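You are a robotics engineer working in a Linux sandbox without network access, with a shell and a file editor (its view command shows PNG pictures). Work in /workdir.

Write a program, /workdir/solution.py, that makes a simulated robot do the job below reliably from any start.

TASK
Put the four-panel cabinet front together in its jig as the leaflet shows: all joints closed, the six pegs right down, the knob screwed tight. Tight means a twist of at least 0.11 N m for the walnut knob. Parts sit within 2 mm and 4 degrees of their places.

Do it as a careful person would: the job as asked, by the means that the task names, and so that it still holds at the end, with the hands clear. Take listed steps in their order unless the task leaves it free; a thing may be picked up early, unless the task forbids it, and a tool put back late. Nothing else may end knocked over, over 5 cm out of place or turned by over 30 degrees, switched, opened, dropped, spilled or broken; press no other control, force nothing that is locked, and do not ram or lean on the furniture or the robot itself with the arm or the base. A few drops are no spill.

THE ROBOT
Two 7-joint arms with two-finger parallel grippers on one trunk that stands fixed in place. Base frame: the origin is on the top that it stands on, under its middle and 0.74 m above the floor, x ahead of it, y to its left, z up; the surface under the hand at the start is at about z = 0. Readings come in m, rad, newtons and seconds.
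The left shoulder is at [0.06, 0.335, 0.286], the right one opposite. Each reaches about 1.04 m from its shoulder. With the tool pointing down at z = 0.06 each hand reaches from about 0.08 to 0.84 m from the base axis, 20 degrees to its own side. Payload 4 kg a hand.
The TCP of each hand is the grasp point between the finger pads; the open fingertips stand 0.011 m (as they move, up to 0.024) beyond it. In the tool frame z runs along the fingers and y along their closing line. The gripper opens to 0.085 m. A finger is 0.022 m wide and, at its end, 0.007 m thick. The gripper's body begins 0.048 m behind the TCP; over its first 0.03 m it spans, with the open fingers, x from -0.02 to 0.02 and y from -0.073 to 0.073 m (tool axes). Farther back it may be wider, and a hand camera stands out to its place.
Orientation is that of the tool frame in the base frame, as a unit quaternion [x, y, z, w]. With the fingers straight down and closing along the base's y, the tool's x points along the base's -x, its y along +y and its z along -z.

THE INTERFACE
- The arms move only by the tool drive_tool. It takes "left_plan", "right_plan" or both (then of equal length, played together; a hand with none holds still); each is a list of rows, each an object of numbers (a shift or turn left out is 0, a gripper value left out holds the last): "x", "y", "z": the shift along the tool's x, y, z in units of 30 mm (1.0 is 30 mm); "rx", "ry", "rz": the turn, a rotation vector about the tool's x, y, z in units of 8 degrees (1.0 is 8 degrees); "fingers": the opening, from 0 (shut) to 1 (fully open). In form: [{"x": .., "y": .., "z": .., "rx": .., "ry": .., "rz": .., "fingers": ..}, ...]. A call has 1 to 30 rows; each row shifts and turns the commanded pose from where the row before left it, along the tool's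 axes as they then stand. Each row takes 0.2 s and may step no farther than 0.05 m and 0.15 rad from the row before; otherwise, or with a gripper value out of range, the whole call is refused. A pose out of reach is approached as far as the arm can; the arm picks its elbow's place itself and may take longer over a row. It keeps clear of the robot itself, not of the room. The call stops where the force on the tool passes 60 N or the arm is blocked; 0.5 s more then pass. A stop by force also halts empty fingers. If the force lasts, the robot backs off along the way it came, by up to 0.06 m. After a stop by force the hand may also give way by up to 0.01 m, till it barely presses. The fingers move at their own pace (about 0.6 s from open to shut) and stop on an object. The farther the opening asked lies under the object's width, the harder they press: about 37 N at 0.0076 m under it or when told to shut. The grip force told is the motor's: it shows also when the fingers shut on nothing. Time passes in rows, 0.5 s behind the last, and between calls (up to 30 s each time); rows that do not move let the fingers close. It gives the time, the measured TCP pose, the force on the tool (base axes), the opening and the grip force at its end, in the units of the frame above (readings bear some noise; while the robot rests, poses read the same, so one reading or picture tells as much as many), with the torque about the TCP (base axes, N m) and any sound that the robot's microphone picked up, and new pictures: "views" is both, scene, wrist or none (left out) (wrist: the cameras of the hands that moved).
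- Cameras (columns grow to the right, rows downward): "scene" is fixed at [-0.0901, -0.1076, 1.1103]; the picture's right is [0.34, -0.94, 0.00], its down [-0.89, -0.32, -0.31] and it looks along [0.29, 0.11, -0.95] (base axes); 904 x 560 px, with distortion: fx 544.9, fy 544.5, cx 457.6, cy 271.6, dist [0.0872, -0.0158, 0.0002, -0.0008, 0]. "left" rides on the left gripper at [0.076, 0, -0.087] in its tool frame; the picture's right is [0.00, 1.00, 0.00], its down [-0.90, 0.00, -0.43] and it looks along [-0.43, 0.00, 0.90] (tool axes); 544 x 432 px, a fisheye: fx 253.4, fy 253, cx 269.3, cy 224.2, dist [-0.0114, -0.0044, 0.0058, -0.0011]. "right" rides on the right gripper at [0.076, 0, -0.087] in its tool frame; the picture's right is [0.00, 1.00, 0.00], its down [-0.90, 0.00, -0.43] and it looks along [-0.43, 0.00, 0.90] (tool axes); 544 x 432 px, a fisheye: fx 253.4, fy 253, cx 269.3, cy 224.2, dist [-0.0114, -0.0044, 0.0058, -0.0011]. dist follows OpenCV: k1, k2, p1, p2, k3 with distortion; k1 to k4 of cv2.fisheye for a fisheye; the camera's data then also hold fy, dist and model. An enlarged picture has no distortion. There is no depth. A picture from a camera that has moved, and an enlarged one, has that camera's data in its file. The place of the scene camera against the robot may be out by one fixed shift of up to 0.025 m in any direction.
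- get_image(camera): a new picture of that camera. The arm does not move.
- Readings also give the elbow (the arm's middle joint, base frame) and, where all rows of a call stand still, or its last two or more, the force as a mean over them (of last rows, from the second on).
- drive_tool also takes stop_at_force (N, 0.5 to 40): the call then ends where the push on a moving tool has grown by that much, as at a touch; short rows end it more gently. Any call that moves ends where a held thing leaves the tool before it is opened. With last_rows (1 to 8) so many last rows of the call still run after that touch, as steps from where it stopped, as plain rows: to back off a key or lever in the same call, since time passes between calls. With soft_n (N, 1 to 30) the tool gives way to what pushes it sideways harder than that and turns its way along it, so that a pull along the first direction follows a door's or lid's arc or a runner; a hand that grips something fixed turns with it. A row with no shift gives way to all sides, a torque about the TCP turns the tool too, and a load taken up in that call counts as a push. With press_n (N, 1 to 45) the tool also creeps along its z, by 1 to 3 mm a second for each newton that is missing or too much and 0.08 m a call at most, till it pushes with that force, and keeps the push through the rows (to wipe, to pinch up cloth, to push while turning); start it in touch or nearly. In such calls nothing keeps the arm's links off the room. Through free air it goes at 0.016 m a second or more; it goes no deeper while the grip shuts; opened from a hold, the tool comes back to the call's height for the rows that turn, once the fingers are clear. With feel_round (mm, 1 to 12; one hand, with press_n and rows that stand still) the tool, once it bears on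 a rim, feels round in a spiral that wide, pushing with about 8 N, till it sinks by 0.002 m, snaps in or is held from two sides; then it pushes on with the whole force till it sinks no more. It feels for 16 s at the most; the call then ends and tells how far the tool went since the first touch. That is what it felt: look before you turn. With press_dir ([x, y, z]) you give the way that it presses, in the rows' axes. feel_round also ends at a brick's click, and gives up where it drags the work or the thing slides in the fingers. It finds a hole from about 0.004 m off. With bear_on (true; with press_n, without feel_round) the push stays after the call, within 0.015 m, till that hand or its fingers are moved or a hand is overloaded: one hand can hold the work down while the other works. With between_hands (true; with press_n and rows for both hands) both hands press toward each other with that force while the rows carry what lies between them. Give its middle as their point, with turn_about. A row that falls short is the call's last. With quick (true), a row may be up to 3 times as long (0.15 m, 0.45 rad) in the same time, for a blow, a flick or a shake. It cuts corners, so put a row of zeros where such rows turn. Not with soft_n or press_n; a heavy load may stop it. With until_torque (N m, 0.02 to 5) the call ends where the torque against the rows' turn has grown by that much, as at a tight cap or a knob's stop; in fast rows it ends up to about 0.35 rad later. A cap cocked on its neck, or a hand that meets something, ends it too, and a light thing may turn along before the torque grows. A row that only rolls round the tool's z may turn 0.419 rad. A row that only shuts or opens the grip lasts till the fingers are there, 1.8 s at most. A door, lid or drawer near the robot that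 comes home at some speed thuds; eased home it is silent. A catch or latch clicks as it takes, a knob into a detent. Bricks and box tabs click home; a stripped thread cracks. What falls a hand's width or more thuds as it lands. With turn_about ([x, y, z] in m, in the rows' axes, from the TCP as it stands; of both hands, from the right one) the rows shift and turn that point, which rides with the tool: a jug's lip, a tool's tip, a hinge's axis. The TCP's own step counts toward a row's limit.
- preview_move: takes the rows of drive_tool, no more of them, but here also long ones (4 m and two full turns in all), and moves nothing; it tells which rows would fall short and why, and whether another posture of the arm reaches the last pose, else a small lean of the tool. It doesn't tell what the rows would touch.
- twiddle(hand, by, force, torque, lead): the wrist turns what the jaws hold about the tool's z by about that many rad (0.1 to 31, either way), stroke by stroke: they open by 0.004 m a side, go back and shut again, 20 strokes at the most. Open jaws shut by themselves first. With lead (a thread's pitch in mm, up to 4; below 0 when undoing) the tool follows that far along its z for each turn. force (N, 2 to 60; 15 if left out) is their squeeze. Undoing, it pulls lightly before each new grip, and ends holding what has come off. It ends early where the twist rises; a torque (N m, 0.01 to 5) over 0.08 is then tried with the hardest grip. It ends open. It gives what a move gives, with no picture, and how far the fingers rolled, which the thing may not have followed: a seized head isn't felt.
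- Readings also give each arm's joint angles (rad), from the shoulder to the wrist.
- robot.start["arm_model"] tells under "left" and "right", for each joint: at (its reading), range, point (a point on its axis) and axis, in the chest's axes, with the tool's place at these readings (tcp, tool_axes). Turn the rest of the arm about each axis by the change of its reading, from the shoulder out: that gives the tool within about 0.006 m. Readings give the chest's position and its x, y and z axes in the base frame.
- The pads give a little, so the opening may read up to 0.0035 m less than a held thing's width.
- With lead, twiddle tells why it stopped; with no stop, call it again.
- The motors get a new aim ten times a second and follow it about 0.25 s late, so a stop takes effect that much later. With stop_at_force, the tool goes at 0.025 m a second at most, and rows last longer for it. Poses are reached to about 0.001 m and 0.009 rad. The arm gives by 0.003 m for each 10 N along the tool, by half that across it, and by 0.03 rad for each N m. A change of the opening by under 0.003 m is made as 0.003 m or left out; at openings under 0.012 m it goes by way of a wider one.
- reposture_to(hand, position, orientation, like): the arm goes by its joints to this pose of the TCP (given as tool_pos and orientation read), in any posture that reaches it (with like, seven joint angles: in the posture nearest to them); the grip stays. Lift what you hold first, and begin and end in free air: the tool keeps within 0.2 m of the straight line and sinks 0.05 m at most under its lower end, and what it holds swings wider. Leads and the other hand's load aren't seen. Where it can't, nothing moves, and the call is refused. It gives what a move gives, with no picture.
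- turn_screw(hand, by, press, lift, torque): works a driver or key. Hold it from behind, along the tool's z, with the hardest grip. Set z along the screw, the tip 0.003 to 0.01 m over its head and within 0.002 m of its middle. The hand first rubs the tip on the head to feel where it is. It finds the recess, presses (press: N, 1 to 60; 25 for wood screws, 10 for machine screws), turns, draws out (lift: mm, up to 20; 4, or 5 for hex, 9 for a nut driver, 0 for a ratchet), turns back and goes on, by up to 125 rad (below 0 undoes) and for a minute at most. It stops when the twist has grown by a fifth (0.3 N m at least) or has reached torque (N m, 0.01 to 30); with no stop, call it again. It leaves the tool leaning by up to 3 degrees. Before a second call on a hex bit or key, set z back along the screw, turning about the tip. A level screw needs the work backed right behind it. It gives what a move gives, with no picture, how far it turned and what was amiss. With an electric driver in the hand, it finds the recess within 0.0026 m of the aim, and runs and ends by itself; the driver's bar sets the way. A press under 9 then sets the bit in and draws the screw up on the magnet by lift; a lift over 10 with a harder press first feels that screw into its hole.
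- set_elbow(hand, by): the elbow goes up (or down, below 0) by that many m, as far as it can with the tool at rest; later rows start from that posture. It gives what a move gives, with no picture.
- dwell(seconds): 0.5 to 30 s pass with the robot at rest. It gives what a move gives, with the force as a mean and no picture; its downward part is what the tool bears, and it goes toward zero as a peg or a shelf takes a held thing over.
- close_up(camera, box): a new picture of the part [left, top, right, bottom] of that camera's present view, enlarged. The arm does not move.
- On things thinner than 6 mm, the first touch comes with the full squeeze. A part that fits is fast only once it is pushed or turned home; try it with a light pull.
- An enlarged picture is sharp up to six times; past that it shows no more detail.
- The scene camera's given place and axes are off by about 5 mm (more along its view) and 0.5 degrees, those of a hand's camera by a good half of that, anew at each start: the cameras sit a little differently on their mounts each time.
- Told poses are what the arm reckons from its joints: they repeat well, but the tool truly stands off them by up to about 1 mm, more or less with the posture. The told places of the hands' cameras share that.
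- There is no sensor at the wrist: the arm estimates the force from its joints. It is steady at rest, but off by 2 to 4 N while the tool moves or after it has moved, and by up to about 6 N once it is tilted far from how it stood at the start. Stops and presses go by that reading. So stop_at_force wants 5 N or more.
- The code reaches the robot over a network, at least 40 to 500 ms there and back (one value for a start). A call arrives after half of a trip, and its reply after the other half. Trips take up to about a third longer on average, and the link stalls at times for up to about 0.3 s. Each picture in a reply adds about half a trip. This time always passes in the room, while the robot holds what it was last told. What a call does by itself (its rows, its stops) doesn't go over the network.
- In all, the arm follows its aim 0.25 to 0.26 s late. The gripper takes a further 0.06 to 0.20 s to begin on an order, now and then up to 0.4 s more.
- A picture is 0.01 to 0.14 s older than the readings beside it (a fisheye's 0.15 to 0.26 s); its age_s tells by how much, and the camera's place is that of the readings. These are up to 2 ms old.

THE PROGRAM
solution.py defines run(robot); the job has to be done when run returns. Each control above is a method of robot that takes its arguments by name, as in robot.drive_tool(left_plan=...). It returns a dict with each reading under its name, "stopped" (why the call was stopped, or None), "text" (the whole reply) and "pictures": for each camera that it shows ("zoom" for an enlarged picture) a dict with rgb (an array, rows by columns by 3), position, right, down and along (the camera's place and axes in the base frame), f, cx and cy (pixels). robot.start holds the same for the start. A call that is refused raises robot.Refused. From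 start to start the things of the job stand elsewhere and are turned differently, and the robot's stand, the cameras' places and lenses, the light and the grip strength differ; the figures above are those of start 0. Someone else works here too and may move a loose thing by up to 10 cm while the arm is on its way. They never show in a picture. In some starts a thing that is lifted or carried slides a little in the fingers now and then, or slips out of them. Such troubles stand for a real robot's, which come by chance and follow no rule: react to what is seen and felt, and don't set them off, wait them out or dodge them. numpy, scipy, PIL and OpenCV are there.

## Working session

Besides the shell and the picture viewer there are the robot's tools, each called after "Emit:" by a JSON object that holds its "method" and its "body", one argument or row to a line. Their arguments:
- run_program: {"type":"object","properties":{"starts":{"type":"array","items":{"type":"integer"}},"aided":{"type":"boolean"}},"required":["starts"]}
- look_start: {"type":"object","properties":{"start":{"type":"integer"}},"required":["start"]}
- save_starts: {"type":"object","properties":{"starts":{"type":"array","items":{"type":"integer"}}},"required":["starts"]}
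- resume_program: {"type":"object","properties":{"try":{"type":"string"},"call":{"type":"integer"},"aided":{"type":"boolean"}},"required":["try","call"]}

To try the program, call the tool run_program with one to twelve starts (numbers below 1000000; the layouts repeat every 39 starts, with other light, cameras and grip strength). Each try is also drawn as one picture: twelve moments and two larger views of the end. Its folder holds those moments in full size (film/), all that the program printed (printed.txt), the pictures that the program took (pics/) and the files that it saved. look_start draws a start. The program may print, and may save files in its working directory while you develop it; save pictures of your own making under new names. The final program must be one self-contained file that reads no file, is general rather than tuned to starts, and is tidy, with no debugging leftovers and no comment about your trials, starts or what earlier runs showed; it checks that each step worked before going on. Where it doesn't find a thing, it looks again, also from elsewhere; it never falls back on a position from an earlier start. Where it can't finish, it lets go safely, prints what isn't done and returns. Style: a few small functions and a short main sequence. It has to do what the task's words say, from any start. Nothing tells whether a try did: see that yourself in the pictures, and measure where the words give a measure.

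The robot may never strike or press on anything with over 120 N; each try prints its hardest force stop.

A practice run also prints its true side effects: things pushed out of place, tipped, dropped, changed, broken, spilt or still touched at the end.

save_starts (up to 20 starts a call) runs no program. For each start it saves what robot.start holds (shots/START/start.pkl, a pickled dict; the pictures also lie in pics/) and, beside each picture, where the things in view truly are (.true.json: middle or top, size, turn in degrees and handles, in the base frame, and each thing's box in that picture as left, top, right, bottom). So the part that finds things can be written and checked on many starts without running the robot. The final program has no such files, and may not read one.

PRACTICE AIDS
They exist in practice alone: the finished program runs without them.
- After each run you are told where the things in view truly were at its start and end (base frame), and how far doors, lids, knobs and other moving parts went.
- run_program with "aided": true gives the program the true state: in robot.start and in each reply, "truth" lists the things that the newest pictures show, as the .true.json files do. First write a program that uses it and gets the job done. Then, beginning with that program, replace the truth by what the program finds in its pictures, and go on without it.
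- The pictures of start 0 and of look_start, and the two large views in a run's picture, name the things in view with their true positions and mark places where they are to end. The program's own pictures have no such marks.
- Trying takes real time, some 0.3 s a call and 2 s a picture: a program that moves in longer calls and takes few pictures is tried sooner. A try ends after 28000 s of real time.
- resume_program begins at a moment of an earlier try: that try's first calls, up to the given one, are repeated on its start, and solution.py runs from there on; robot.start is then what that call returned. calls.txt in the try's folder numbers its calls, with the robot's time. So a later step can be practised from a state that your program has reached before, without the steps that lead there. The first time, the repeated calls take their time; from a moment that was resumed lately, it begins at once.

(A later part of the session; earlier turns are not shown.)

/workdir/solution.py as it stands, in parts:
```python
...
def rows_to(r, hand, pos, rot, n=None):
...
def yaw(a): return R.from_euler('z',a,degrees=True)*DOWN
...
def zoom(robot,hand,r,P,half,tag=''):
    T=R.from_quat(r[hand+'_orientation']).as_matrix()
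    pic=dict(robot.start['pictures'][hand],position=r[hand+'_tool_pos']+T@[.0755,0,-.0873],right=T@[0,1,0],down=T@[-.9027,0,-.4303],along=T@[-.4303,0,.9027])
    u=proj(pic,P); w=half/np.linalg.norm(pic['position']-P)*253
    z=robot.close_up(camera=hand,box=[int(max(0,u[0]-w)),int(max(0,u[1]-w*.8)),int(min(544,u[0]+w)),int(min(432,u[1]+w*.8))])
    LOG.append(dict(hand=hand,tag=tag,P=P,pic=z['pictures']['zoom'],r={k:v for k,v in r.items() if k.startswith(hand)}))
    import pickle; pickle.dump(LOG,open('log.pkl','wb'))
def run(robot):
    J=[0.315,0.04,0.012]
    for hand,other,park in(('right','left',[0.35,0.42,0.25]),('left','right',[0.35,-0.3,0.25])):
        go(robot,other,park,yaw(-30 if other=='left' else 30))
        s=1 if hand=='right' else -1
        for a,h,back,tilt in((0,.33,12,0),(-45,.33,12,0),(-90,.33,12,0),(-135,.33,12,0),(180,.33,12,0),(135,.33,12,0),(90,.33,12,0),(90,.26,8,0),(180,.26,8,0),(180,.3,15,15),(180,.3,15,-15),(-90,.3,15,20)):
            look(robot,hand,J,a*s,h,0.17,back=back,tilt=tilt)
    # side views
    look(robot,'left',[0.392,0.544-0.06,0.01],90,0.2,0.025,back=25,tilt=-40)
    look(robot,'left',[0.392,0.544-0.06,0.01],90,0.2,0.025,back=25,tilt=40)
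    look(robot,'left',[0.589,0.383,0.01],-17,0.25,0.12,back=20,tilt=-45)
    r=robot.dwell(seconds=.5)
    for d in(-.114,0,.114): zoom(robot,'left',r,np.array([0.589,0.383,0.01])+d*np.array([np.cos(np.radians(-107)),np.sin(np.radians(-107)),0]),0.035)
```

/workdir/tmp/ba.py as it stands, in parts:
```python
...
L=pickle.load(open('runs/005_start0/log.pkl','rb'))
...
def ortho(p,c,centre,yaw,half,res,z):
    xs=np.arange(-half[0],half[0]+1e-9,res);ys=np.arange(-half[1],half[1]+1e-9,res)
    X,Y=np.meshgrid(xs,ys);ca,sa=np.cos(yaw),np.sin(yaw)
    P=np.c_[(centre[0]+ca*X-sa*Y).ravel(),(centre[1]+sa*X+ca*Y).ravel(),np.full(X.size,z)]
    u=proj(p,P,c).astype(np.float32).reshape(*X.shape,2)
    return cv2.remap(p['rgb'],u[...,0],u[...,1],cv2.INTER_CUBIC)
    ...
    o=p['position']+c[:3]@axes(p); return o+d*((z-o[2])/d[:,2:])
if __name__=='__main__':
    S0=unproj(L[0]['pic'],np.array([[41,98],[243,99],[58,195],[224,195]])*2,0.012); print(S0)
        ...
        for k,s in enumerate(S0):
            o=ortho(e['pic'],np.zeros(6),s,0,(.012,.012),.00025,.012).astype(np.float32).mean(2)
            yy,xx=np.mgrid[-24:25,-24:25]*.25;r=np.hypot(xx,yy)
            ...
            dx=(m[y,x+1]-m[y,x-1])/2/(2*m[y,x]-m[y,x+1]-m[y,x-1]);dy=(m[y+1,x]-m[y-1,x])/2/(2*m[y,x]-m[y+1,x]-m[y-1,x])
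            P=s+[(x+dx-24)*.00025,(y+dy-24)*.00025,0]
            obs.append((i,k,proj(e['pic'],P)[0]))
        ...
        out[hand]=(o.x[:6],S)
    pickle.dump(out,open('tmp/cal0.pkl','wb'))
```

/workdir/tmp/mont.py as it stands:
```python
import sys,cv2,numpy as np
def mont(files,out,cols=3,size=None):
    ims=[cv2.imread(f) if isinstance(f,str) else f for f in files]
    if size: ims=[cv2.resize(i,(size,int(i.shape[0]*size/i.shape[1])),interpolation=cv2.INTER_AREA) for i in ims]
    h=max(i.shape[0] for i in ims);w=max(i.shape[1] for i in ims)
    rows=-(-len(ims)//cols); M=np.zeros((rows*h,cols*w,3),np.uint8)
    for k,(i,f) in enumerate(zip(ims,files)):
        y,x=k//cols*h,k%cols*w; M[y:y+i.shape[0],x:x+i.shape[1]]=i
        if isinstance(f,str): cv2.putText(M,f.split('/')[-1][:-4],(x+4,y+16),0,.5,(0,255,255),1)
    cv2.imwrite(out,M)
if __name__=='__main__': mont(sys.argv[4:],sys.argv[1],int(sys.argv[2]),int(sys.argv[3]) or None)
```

```bash
cd /workdir; sed -i 's/(.012,.012),.00025/(.022,.022),.00025/; s/(x+dx-24)/(x+dx-64)/; s/(y+dy-24)/(y+dy-64)/' tmp/ba.py; python3 tmp/ba.py
```

```text
[[ 0.233 -0.099  0.012]
 [ 0.235  0.193  0.012]
 [ 0.385 -0.101  0.012]
 [ 0.386  0.194  0.012]]
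96
right [ 2.87   1.583 -2.452] [-0.091  0.166  0.501] rms 0.26892965147157105
[[233.264 -93.775  13.207]
 [237.037 199.786  12.247]
 [385.952 -95.872  12.978]
 [389.825 197.577  12.058]]
[np.float64(293.59), np.float64(293.48), np.float64(152.7), np.float64(152.8)]
0 [ 0.35  0.14 -0.29  0.27  0.21  0.22 -0.05 -0.04]
1 [ 0.14 -0.1   0.26 -0.1   0.24 -0.04 -0.07 -0.19]
2 [-0.08 -0.03  0.09 -0.6   0.12 -0.14  0.01 -0.13]
3 [ 0.17  0.24  0.2  -0.06  0.03  0.07  0.49  0.19]
4 [ 0.03  0.16  0.1   0.29 -0.23  0.32  0.16  0.1 ]
5 [-0.11 -0.32 -0.05 -0.17  0.   -0.44 -0.38 -0.29]
6 [ 0.07  0.   -0.03 -0.07  0.06 -0.3  -0.13  0.08]
7 [-0.05 -0.03  0.05  0.05 -0.08 -0.19 -0.1   0.25]
8 [-0.09  0.29 -0.16  0.52 -0.55  0.48 -0.33  0.15]
9 [ 0.    0.06 -0.28  0.09 -0.23 -0.2  -0.22 -0.09]
10 [ 0.58 -0.12  0.81 -0.02  0.71  0.13  1.07 -0.2 ]
11 [-0.2  -0.13 -0.14  0.34 -0.06 -0.11 -0.43 -0.03]
left [ 2.947 -0.428 -0.663] [0.058 0.016 0.348] rms 0.1566554035331744
[[236.594 -94.357  13.222]
 [237.354 199.247  12.683]
 [389.389 -94.85   13.34 ]
 [390.061 198.668  12.875]]
[np.float64(293.61), np.float64(293.52), np.float64(152.8), np.float64(152.71)]
12 [-0.01  0.11  0.    0.12  0.03  0.18  0.1   0.01]
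13 [-0.01 -0.41  0.03 -0.16 -0.07 -0.23  0.08 -0.15]
14 [-0.13  0.07 -0.18  0.18 -0.23 -0.1  -0.13  0.25]
15 [0.   0.29 0.18 0.17 0.1  0.25 0.15 0.24]
16 [ 0.07 -0.25  0.11 -0.24 -0.01 -0.25  0.   -0.35]
17 [ 0.05 -0.16  0.06 -0.17 -0.11 -0.07  0.04 -0.07]
18 [0.15 0.01 0.21 0.08 0.12 0.03 0.02 0.25]
19 [-0.1   0.03 -0.45 -0.08 -0.13 -0.02 -0.41  0.01]
20 [ 0.13  0.14  0.2   0.24 -0.02  0.2  -0.02 -0.05]
21 [-0.1   0.01 -0.15 -0.06 -0.14 -0.11 -0.17 -0.23]
22 [ 0.02  0.02  0.2  -0.18  0.06  0.08  0.23 -0.05]
23 [ 0.04  0.09  0.04  0.11 -0.03  0.03  0.11  0.1 ]
```

```bash
cd /workdir; cat > tmp/o1.py <<'EOF'
import sys; sys.path.insert(0,'tmp')
from ba import *
from mont import mont
cal=pickle.load(open('tmp/cal0.pkl','rb'))
c,S=cal['left'];C=S.mean(0);d=S[2]+S[3]-S[0]-S[1];e=S[1]+S[3]-S[0]-S[2];yaw=np.arctan2(-e[0],e[1]);print(C,np.degrees(yaw))
def grid(im,half,res,off=(0,0),step=10):
    im=im.copy()
    for k in range(-400,400,step):
        x=int(round((k/1000-off[0]+half[0])/res));y=int(round((k/1000-off[1]+half[1])/res))
        if 0<=x<im.shape[1]: cv2.line(im,(x,0),(x,8),(0,255,255));cv2.putText(im,str(k),(x-10,20),0,.35,(0,255,255));im[::10,x]=(0,255,255)
        if 0<=y<im.shape[0]: cv2.line(im,(0,y),(8,y),(0,255,255));cv2.putText(im,str(k),(10,y+3),0,.35,(0,255,255));im[y,::10]=(0,255,255)
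    return im
if __name__=='__main__':
    ims=[]
    for z in(.012,.022,.032):
      for i in(12,14,16,18):
        off=(.07,-.14);half=(.085,.03)
        cc=C[:2]+R.from_euler('z',yaw).apply([*off,0])[:2]
        o=ortho(L[i]['pic'],c,cc,yaw,half,.0002,z)[...,::-1]
        o=(255*(o/255.)**.55).astype(np.uint8)
        ims.append(grid(o,half,.0002,off))
    mont(ims[:4]+ims[4:8],'tmp/a.jpg',2)
EOF
python3 tmp/o1.py
```

```text
[0.313 0.052 0.013] -0.13972172804243005
```

View /workdir/tmp/a.jpg

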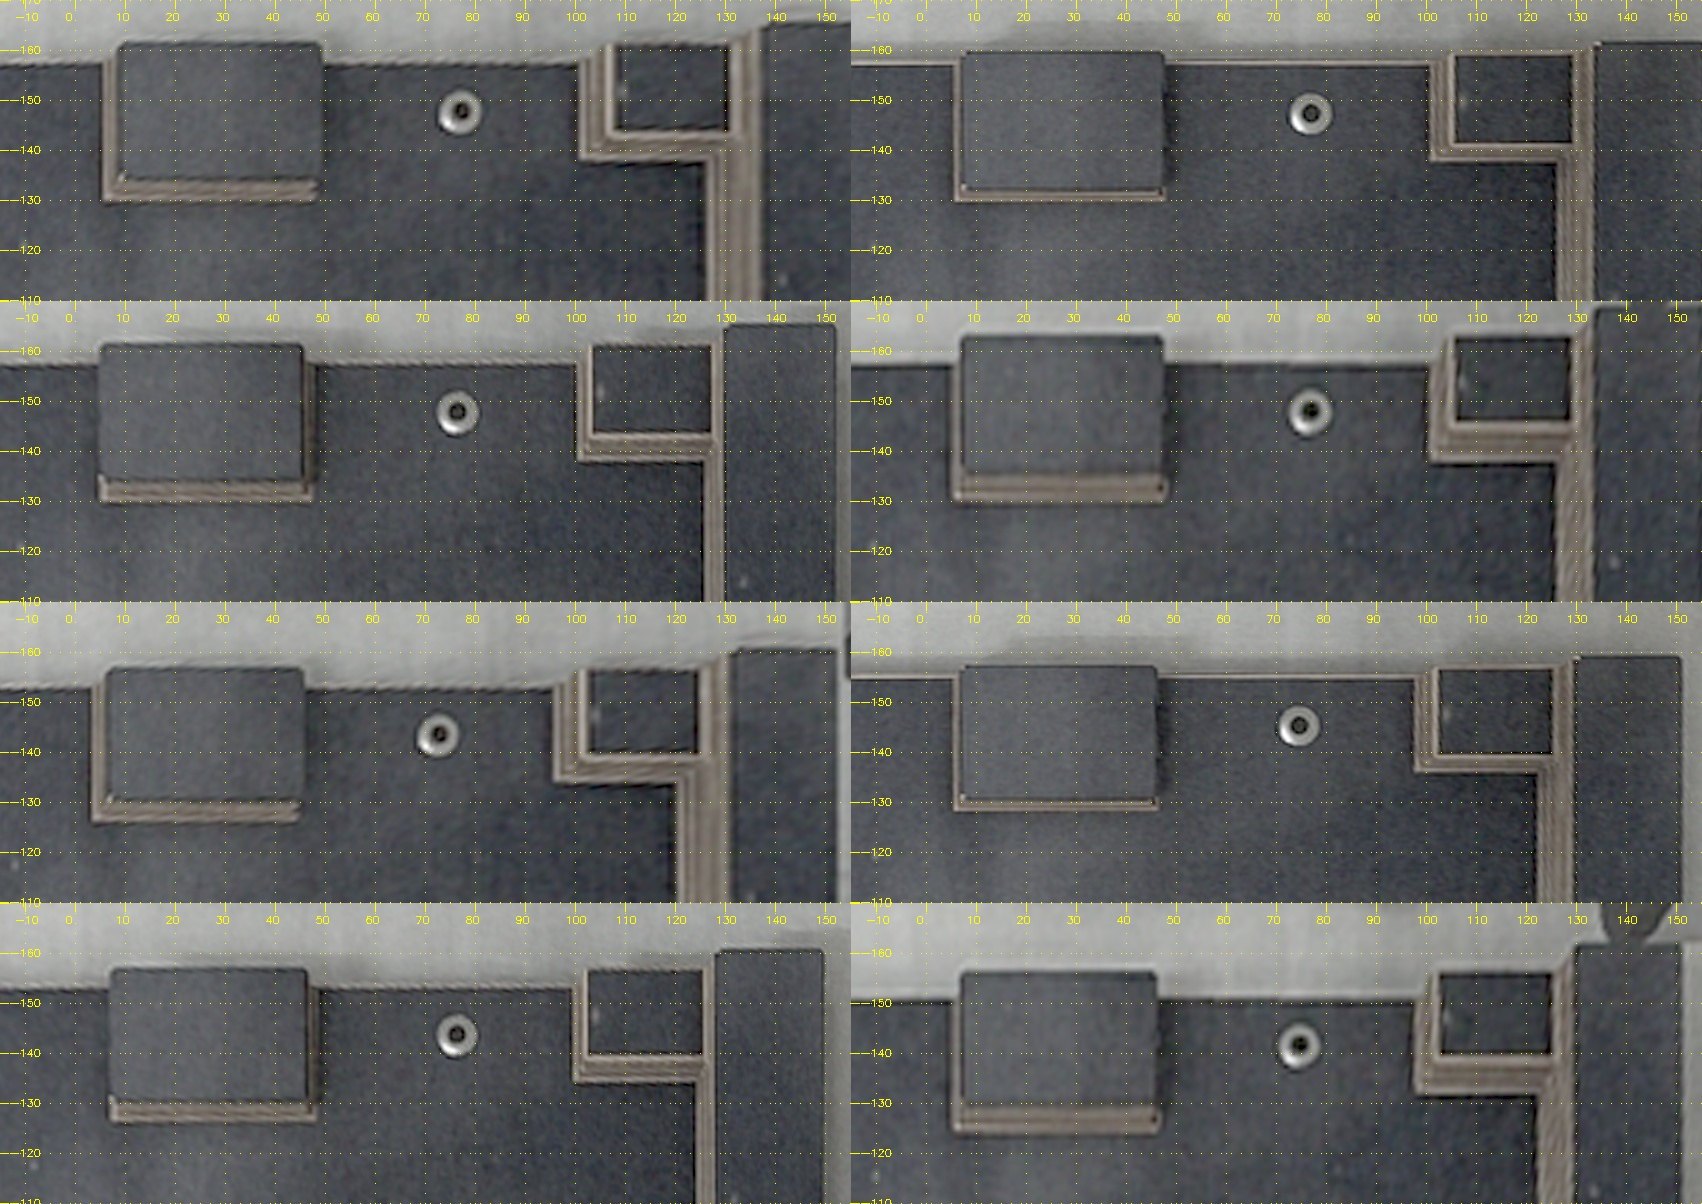

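```bash
cd /workdir
python3 - <<'EOF'
s=open('/workdir/solution.py').read()
s=s[:s.index('def run(robot)')]
s+='''
def mv(robot,hand,r,pos,rot,**k):
    r=robot.drive_tool(**{hand+'_plan':rows_to(r,hand,pos,rot)},**k)
    e=(np.array(r[hand+'_tool_pos'])-pos)*1000; a=(R.from_quat(r[hand+'_orientation'])*rot.inv()).as_rotvec()*1000
    print('mv',np.round(pos,4),'err',e.round(1),a.round(0),r[hand+'_joint angles'],r[hand+'_force'],round(r['clock'],1),r['stopped'])
    return r
def lk(robot,hand,r,P,a,h,half,tilt=0,back=0.0):
    rot=yaw(a)*R.from_euler('y',tilt,degrees=True)
    d=rot.apply([-np.sin(np.radians(back)),0,np.cos(np.radians(back))])
    pos=np.array(P)-d*h-rot.apply([0.076,0,-0.087])
    r=mv(robot,hand,r,pos,rot); r=robot.dwell(seconds=.5); zoom(robot,hand,r,np.array(P),half); return r
def run(robot):
    r=robot.start; h='right'
    r=lk(robot,h,r,[0.409,-0.178,0.02],0,.18,.055,back=10,tilt=10)
    for d in(-.04,.04): zoom(robot,h,r,np.array([0.409,-0.178+d,0.02]),.02)
    r=lk(robot,h,r,[0.346,-0.189,0.014],0,.18,.055,back=10,tilt=10)
    r=lk(robot,h,r,[0.465,-0.262,0.05],0,.18,.03,back=10,tilt=10)
    r=lk(robot,h,r,[0.465,-0.262,0.03],0,.22,.11,back=10,tilt=10)
    r=lk(robot,h,r,[0.465,-0.262,0.03],0,.2,.04,back=20,tilt=-35)
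    zoom(robot,h,r,np.array([0.409,-0.178,0.01]),.06)
    r=lk(robot,h,r,[0.4,-0.1,0.1],-60,.2,.04,back=20,tilt=0)
    r=lk(robot,h,r,[0.409,-0.14,0.01],-90,.2,.025,back=20,tilt=-45)
    zoom(robot,h,r,np.array([0.346,-0.15,0.01]),.04)
    r=lk(robot,h,r,[0.33,-0.39,0.015],-90,.22,.03,back=20,tilt=-45)
    r=lk(robot,h,r,[0.33,-0.39,0.015],-90,.2,.03,back=20,tilt=0)
    r=mv(robot,h,r,np.array([.3,.05,.12]),yaw(-90))
    for f in(1,.75,.5,.25,0):
        r=robot.drive_tool(right_plan=[dict(fingers=f)]); print(f,r['right_width'],r['clock'])
        zoom(robot,h,r,np.array(r['right_tool_pos']),.06)
        p=np.array([.3,.05,.045]); r=mv(robot,h,r,p,yaw(-90))
        r=robot.drive_tool(right_plan=[dict(z=.1)]*10,stop_at_force=6); print('touch',r['right_tool_pos'],r['right_force'],r['stopped'],r['clock'])
        r=robot.dwell(seconds=.5); print('   ',r['right_tool_pos'],r['right_force'])
        r=mv(robot,h,r,np.array([.3,.05,.06]),yaw(-90))
    for dx in(.2,.2,.2,.5,.5,-.2,-.2,-.2,-.5,-.5,1,-1):
        r=robot.drive_tool(right_plan=[dict(x=dx/30)]); print(dx,r['right_tool_pos'],r['right_orientation'],r['right_force'])
    for i in range(3):
        r=robot.drive_tool(right_plan=[dict(x=0)]); print(0,r['right_tool_pos'],r['right_orientation'],r['right_force'])
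    print(r['text'])
'''
open('/workdir/solution.py','w').write(s)
EOF
```

```text
(no output)
```

Emit:
{"method": "run_program", "body": {
  "starts": [0],
  "aided": true
}}

```text
start 0: the program ran to its end; ended at 96 s after 77 calls; force stops 0; side effects: none; picture: runs/006_start0/film.png
truly, at the start (base frame, m): plain stile middle [0.487, 0.14, 0.01], turned -94.0 degrees; knob stile middle [0.589, 0.383, 0.014], turned -107.0 degrees; end rail middle [0.263, 0.485, 0.01], turned -107.0 degrees; double-grooved rail middle [0.178, 0.229, 0.01], turned 155.0 degrees; end rail middle [0.392, 0.544, 0.01], turned 0.0 degrees; muntin bar middle [0.409, -0.178, 0.01], turned -93.0 degrees; raised panel middle [0.346, -0.189, 0.01], turned -95.0 degrees; raised panel middle [0.178, -0.073, 0.01], turned -84.0 degrees; muntin bar middle [0.126, -0.21, 0.01], turned -138.0 degrees; raised panel middle [0.337, -0.306, 0.01], turned -103.0 degrees; raised panel middle [0.238, -0.32, 0.01], turned -123.0 degrees; draw peg middle [0.468, -0.175, 0.029], turned -93.0 degrees; draw peg middle [0.467, -0.21, 0.029], turned -93.0 degrees; draw peg middle [0.465, -0.245, 0.029], turned -93.0 degrees; draw peg middle [0.463, -0.28, 0.029], turned -93.0 degrees; draw peg middle [0.462, -0.315, 0.029], turned -93.0 degrees
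truly, at the end (base frame, m): plain stile middle [0.487, 0.14, 0.01], turned -94.0 degrees; knob stile middle [0.589, 0.383, 0.014], turned -107.0 degrees; end rail middle [0.263, 0.485, 0.01], turned -107.0 degrees; double-grooved rail middle [0.178, 0.229, 0.01], turned 155.0 degrees; end rail middle [0.392, 0.544, 0.01], turned 0.0 degrees; muntin bar middle [0.409, -0.178, 0.01], turned -93.0 degrees; raised panel middle [0.346, -0.189, 0.01], turned -95.0 degrees; raised panel middle [0.178, -0.073, 0.01], turned -84.0 degrees; muntin bar middle [0.126, -0.21, 0.01], turned -138.0 degrees; raised panel middle [0.337, -0.306, 0.01], turned -103.0 degrees; raised panel middle [0.238, -0.32, 0.01], turned -123.0 degrees; draw peg middle [0.468, -0.175, 0.029], turned -93.0 degrees; draw peg middle [0.467, -0.21, 0.029], turned -93.0 degrees; draw peg middle [0.465, -0.245, 0.029], turned -93.0 degrees; draw peg middle [0.463, -0.28, 0.029], turned -93.0 degrees; draw peg middle [0.462, -0.315, 0.029], turned -93.0 degrees
8] [ 1. -1. -3.] [0.586, 0.805, -0.653, 1.819, 0.689, 0.757, -0.045] [-1.6, -1.2, 1.1] 75.8 None
touch [0.3007, 0.0499, 0.0354] [-1.0, -0.8, 1.0] stopped in row 6 (right hand): the force on the tool changed by as much as was asked; the commanded pose now lies on the row's line, as far along as the tool got 77.8
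    [0.3009, 0.0499, 0.0354] [-0.7, -0.9, 0.4]
mv [0.3  0.05 0.06] err [-0.5  0.1 -0.1] [ 4. -1. -3.] [0.576, 0.778, -0.67, 1.813, 0.663, 0.785, -0.026] [1.6, 0.1, -1.3] 80.3 None
0.2 [0.2995, 0.0501, 0.0596] [0.708, 0.706, 0.001, 0.0] [1.6, 0.1, -1.1]
0.2 [0.2995, 0.0501, 0.0597] [0.708, 0.706, 0.001, 0.0] [1.6, 0.1, -1.2]
0.2 [0.2995, 0.0501, 0.0597] [0.708, 0.706, 0.001, 0.0] [1.6, 0.1, -1.2]
0.5 [0.2999, 0.0513, 0.0596] [0.708, 0.706, 0.001, 0.0] [0.4, 0.2, -1.2]
0.5 [0.3, 0.0513, 0.0597] [0.708, 0.706, 0.001, 0.0] [0.4, 0.2, -1.2]
-0.2 [0.3, 0.0513, 0.0597] [0.708, 0.706, 0.001, 0.0] [0.5, 0.2, -1.2]
-0.2 [0.3, 0.0513, 0.0597] [0.708, 0.706, 0.001, 0.0] [0.4, 0.2, -1.2]
-0.2 [0.3, 0.0513, 0.0597] [0.708, 0.706, 0.001, 0.0] [0.4, 0.1, -1.2]
-0.5 [0.3, 0.0513, 0.0597] [0.708, 0.706, 0.001, 0.0] [0.4, 0.1, -1.2]
-0.5 [0.2995, 0.0504, 0.0596] [0.708, 0.706, 0.002, -0.001] [1.6, 0.6, -0.4]
1 [0.2992, 0.0509, 0.0597] [0.708, 0.706, 0.001, 0.0] [0.3, -0.1, -0.8]
-1 [0.2993, 0.0501, 0.0595] [0.708, 0.706, 0.001, 0.0] [-0.4, -1.0, -1.1]
0 [0.2993, 0.0502, 0.0595] [0.708, 0.706, 0.001, 0.0] [-0.4, -1.0, -1.1]
0 [0.2992, 0.0502, 0.0595] [0.708, 0.706, 0.001, 0.0] [-0.4, -1.0, -1.1]
0 [0.2992, 0.0502, 0.0595] [0.708, 0.706, 0.001, 0.0] [-0.4, -1.0, -1.0]
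clock: 96.2
left_tool_pos: [0.4243, 0.1776, 0.2641]
left_orientation: [0.0, 1.0, 0.0, 0.0]
left_force: [0.6, 0.3, -0.2]
left_mean force: [0.55, 0.4, -0.18]
left_ft_torque: [0.05, 0.02, -0.02]
left_width: 0.0853
left_grasp_force: 0.1
left_joint angles: [-0.084, 0.314, -0.63, 1.695, 0.197, 1.197, 2.546]
left_elbow: [0.1849, 0.3468, 0.6869]
right_tool_pos: [0.2992, 0.0502, 0.0595]
right_orientation: [0.708, 0.706, 0.001, 0.0]
right_force: [-0.4, -1.0, -1.0]
right_mean force: [-0.39, -1.01, -1.07]
right_ft_torque: [0.19, 0.04, 0.18]
right_width: 0.0
right_grasp_force: 28.1
right_joint angles: [0.578, 0.778, -0.668, 1.812, 0.663, 0.785, -0.026]
right_elbow: [0.3091, -0.1759, 0.588]
right joints allow a turn about the tool's z of: [4.538, -3.491]
chest position: [-0.0, 0.0002, 0.2858]
chest axes: [[1.0, 0.0, 0.0], [0.0, 1.0, 0.0], [0.0, 0.0, 1.0]]
hardest press of base, trunk or arm so far: 46 N
stops so far: 1
```

```bash
cd /workdir; cat runs/006_start0/printed.txt; Z=(runs/006_start0/pics/*zoom.png); echo ${#Z[@]}; python3 tmp/mont.py tmp/a.jpg 3 0 ${Z[@]:0:8} ${Z[@]:9:4}; python3 tmp/mont.py tmp/b.jpg 5 340 ${Z[@]:13:9}
```

```text
mv [ 0.4687 -0.178   0.1011] err [ 0.4  0.1 -0.7] [-2. -2.  0.] [-0.035, 0.74, -0.571, 1.648, 0.353, 1.033, 2.491] [-0.9, -0.9, 0.2] 2.0 None
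mv [ 0.4057 -0.189   0.0951] err [-0.2 -0.3  0.7] [ 4. -2. -2.] [-0.073, 0.646, -0.599, 1.88, 0.344, 0.895, 2.443] [-1.0, -0.6, 0.0] 6.2 None
mv [ 0.5247 -0.262   0.1311] err [-0.1  0.1 -0.5] [-4.  6.  4.] [-0.19, 0.759, -0.562, 1.475, 0.358, 1.199, 2.707] [-0.5, -1.7, -1.8] 9.8 None
mv [ 0.5247 -0.262   0.1511] err [-0.1  0.1 -0. ] [2. 2. 2.] [-0.201, 0.731, -0.576, 1.456, 0.342, 1.239, 2.717] [0.9, -1.2, -1.9] 12.7 None
mv [ 0.4133 -0.262   0.117 ] err [113.    6.   43.6] [ -8. 769.  10.] [-0.445, 1.009, -1.278, 1.44, 0.85, 1.506, 2.314] [1.8, -1.1, -0.4] 17.2 stopped in row 1 (right hand): the arm was blocked; the commanded pose is now the measured one
mv [ 0.4038 -0.1066  0.2009] err [-1.1 -0.5 -0.4] [-2. -3. -0.] [-0.141, 0.599, -1.101, 1.77, 0.588, 1.145, 0.946] [0.4, -1.6, 0.0] 22.1 None
mv [ 0.409  -0.074   0.0867] err [-1.7 -8.8 31.5] [208.  59. 132.] [0.532, 0.89, -0.644, 1.489, 0.761, 1.522, 0.323] [-0.6, -0.5, -0.3] 26.0 None
mv [ 0.33   -0.3059  0.1002] err [ 1.1 -0.2 -1.1] [ 5. -2.  4.] [0.34, 0.756, -0.545, 2.128, 0.874, 1.271, 0.01] [-0.4, -1.5, -0.4] 31.3 None
mv [ 0.33   -0.3976  0.1159] err [0.4 1.5 1.3] [-4. -1. -0.] [-1.004, 0.447, -0.99, 2.292, 0.613, 0.686, 1.138] [0.1, 0.6, 0.1] 35.5 None
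mv [0.3  0.05 0.12] err [ 0.6  0.2 -0.5] [ 1.  1. -3.] [0.511, 0.695, -0.77, 1.752, 0.583, 0.937, 0.044] [0.1, -1.6, -0.3] 40.9 None
1 0.0853 42.0
mv [0.3   0.05  0.045] err [-0.6  0.4  0.6] [-1.  4. -3.] [0.571, 0.817, -0.681, 1.812, 0.71, 0.777, -0.063] [0.0, -1.1, 1.8] 43.9 None
touch [0.2994, 0.0505, 0.0224] [0.9, -0.3, 2.4] stopped in row 10 (right hand): the force on the tool changed by as much as was asked; the commanded pose now lies on the row's line, as far along as the tool got 46.7
    [0.2996, 0.0505, 0.0224] [1.1, -0.1, 2.1]
mv [0.3  0.05 0.06] err [ 1.  -0.9  0. ] [ 1. -1.  3.] [0.559, 0.787, -0.695, 1.813, 0.688, 0.798, -0.037] [-1.4, -0.5, 0.3] 49.1 None
0.75 0.0639 50.5
mv [0.3   0.05  0.045] err [-0.8 -0.2  0. ] [ 1.  1. -3.] [0.578, 0.812, -0.67, 1.82, 0.709, 0.764, -0.061] [-0.4, -0.3, 0.0] 53.0 None
touch [0.2989, 0.0493, 0.0294] [-0.6, -1.2, 0.5] stopped in row 8 (right hand): the force on the tool changed by as much as was asked; the commanded pose now lies on the row's line, as far along as the tool got 55.4
    [0.2991, 0.0495, 0.0294] [-0.5, -0.9, 0.0]
mv [0.3  0.05 0.06] err [-0.3 -0.5 -0.4] [ 1. -1. -3.] [0.565, 0.785, -0.688, 1.812, 0.681, 0.794, -0.037] [0.3, 0.2, -2.1] 57.9 None
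0.5 0.0418 59.3
mv [0.3   0.05  0.045] err [ 0.   0.4 -0.5] [0. 0. 7.] [0.579, 0.812, -0.665, 1.817, 0.703, 0.764, -0.047] [0.1, -1.2, 0.6] 60.9 None
touch [0.3004, 0.0496, 0.0337] [-1.6, -1.2, 0.8] stopped in row 6 (right hand): the force on the tool changed by as much as was asked; the commanded pose now lies on the row's line, as far along as the tool got 63.1
    [0.3006, 0.0497, 0.0337] [-1.4, -1.0, 0.4]
mv [0.3  0.05 0.06] err [-0.6  0.1  0.1] [-7. -4. -1.] [0.578, 0.784, -0.679, 1.806, 0.674, 0.803, -0.035] [-1.2, 1.6, -0.5] 65.6 None
0.25 0.0211 66.9
mv [0.3   0.05  0.045] err [ 0.   0.3 -0.1] [ 3.  0. -3.] [0.585, 0.808, -0.656, 1.817, 0.695, 0.761, -0.049] [-1.3, -1.7, -1.1] 68.4 None
touch [0.2994, 0.0509, 0.0356] [0.2, 0.4, 1.1] stopped in row 5 (right hand): the force on the tool changed by as much as was asked; the commanded pose now lies on the row's line, as far along as the tool got 70.3
    [0.2995, 0.0509, 0.0356] [0.2, 0.5, 0.6]
mv [0.3  0.05 0.06] err [-0.1 -0.8 -0.4] [-0.  6.  6.] [0.565, 0.785, -0.682, 1.806, 0.665, 0.796, -0.014] [-0.3, -0.5, -1.4] 72.8 None
0 0.0 74.1
mv [0.3   0.05  0.045] err [0.4 0.2 0.8] [ 1. -1. -3.] [0.586, 0.805, -0.653, 1.819, 0.689, 0.757, -0.045] [-1.6, -1.2, 1.1] 75.8 None
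touch [0.3007, 0.0499, 0.0354] [-1.0, -0.8, 1.0] stopped in row 6 (right hand): the force on the tool changed by as much as was asked; the commanded pose now lies on the row's line, as far along as the tool got 77.8
    [0.3009, 0.0499, 0.0354] [-0.7, -0.9, 0.4]
mv [0.3  0.05 0.06] err [-0.5  0.1 -0.1] [ 4. -1. -3.] [0.576, 0.778, -0.67, 1.813, 0.663, 0.785, -0.026] [1.6, 0.1, -1.3] 80.3 None
0.2 [0.2995, 0.0501, 0.0596] [0.708, 0.706, 0.001, 0.0] [1.6, 0.1, -1.1]
0.2 [0.2995, 0.0501, 0.0597] [0.708, 0.706, 0.001, 0.0] [1.6, 0.1, -1.2]
0.2 [0.2995, 0.0501, 0.0597] [0.708, 0.706, 0.001, 0.0] [1.6, 0.1, -1.2]
0.5 [0.2999, 0.0513, 0.0596] [0.708, 0.706, 0.001, 0.0] [0.4, 0.2, -1.2]
0.5 [0.3, 0.0513, 0.0597] [0.708, 0.706, 0.001, 0.0] [0.4, 0.2, -1.2]
-0.2 [0.3, 0.0513, 0.0597] [0.708, 0.706, 0.001, 0.0] [0.5, 0.2, -1.2]
-0.2 [0.3, 0.0513, 0.0597] [0.708, 0.706, 0.001, 0.0] [0.4, 0.2, -1.2]
-0.2 [0.3, 0.0513, 0.0597] [0.708, 0.706, 0.001, 0.0] [0.4, 0.1, -1.2]
-0.5 [0.3, 0.0513, 0.0597] [0.708, 0.706, 0.001, 0.0] [0.4, 0.1, -1.2]
-0.5 [0.2995, 0.0504, 0.0596] [0.708, 0.706, 0.002, -0.001] [1.6, 0.6, -0.4]
1 [0.2992, 0.0509, 0.0597] [0.708, 0.706, 0.001, 0.0] [0.3, -0.1, -0.8]
-1 [0.2993, 0.0501, 0.0595] [0.708, 0.706, 0.001, 0.0] [-0.4, -1.0, -1.1]
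0 [0.2993, 0.0502, 0.0595] [0.708, 0.706, 0.001, 0.0] [-0.4, -1.0, -1.1]
0 [0.2992, 0.0502, 0.0595] [0.708, 0.706, 0.001, 0.0] [-0.4, -1.0, -1.1]
0 [0.2992, 0.0502, 0.0595] [0.708, 0.706, 0.001, 0.0] [-0.4, -1.0, -1.0]
clock: 96.2
left_tool_pos: [0.4243, 0.1776, 0.2641]
left_orientation: [0.0, 1.0, 0.0, 0.0]
left_force: [0.6, 0.3, -0.2]
left_mean force: [0.55, 0.4, -0.18]
left_ft_torque: [0.05, 0.02, -0.02]
left_width: 0.0853
left_grasp_force: 0.1
left_joint angles: [-0.084, 0.314, -0.63, 1.695, 0.197, 1.197, 2.546]
left_elbow: [0.1849, 0.3468, 0.6869]
right_tool_pos: [0.2992, 0.0502, 0.0595]
right_orientation: [0.708, 0.706, 0.001, 0.0]
right_force: [-0.4, -1.0, -1.0]
right_mean force: [-0.39, -1.01, -1.07]
right_ft_torque: [0.19, 0.04, 0.18]
right_width: 0.0
right_grasp_force: 28.1
right_joint angles: [0.578, 0.778, -0.668, 1.812, 0.663, 0.785, -0.026]
right_elbow: [0.3091, -0.1759, 0.588]
right joints allow a turn about the tool's z of: [4.538, -3.491]
chest position: [-0.0, 0.0002, 0.2858]
chest axes: [[1.0, 0.0, 0.0], [0.0, 1.0, 0.0], [0.0, 0.0, 1.0]]
hardest press of base, trunk or arm so far: 46 N
stops so far: 1
18
```

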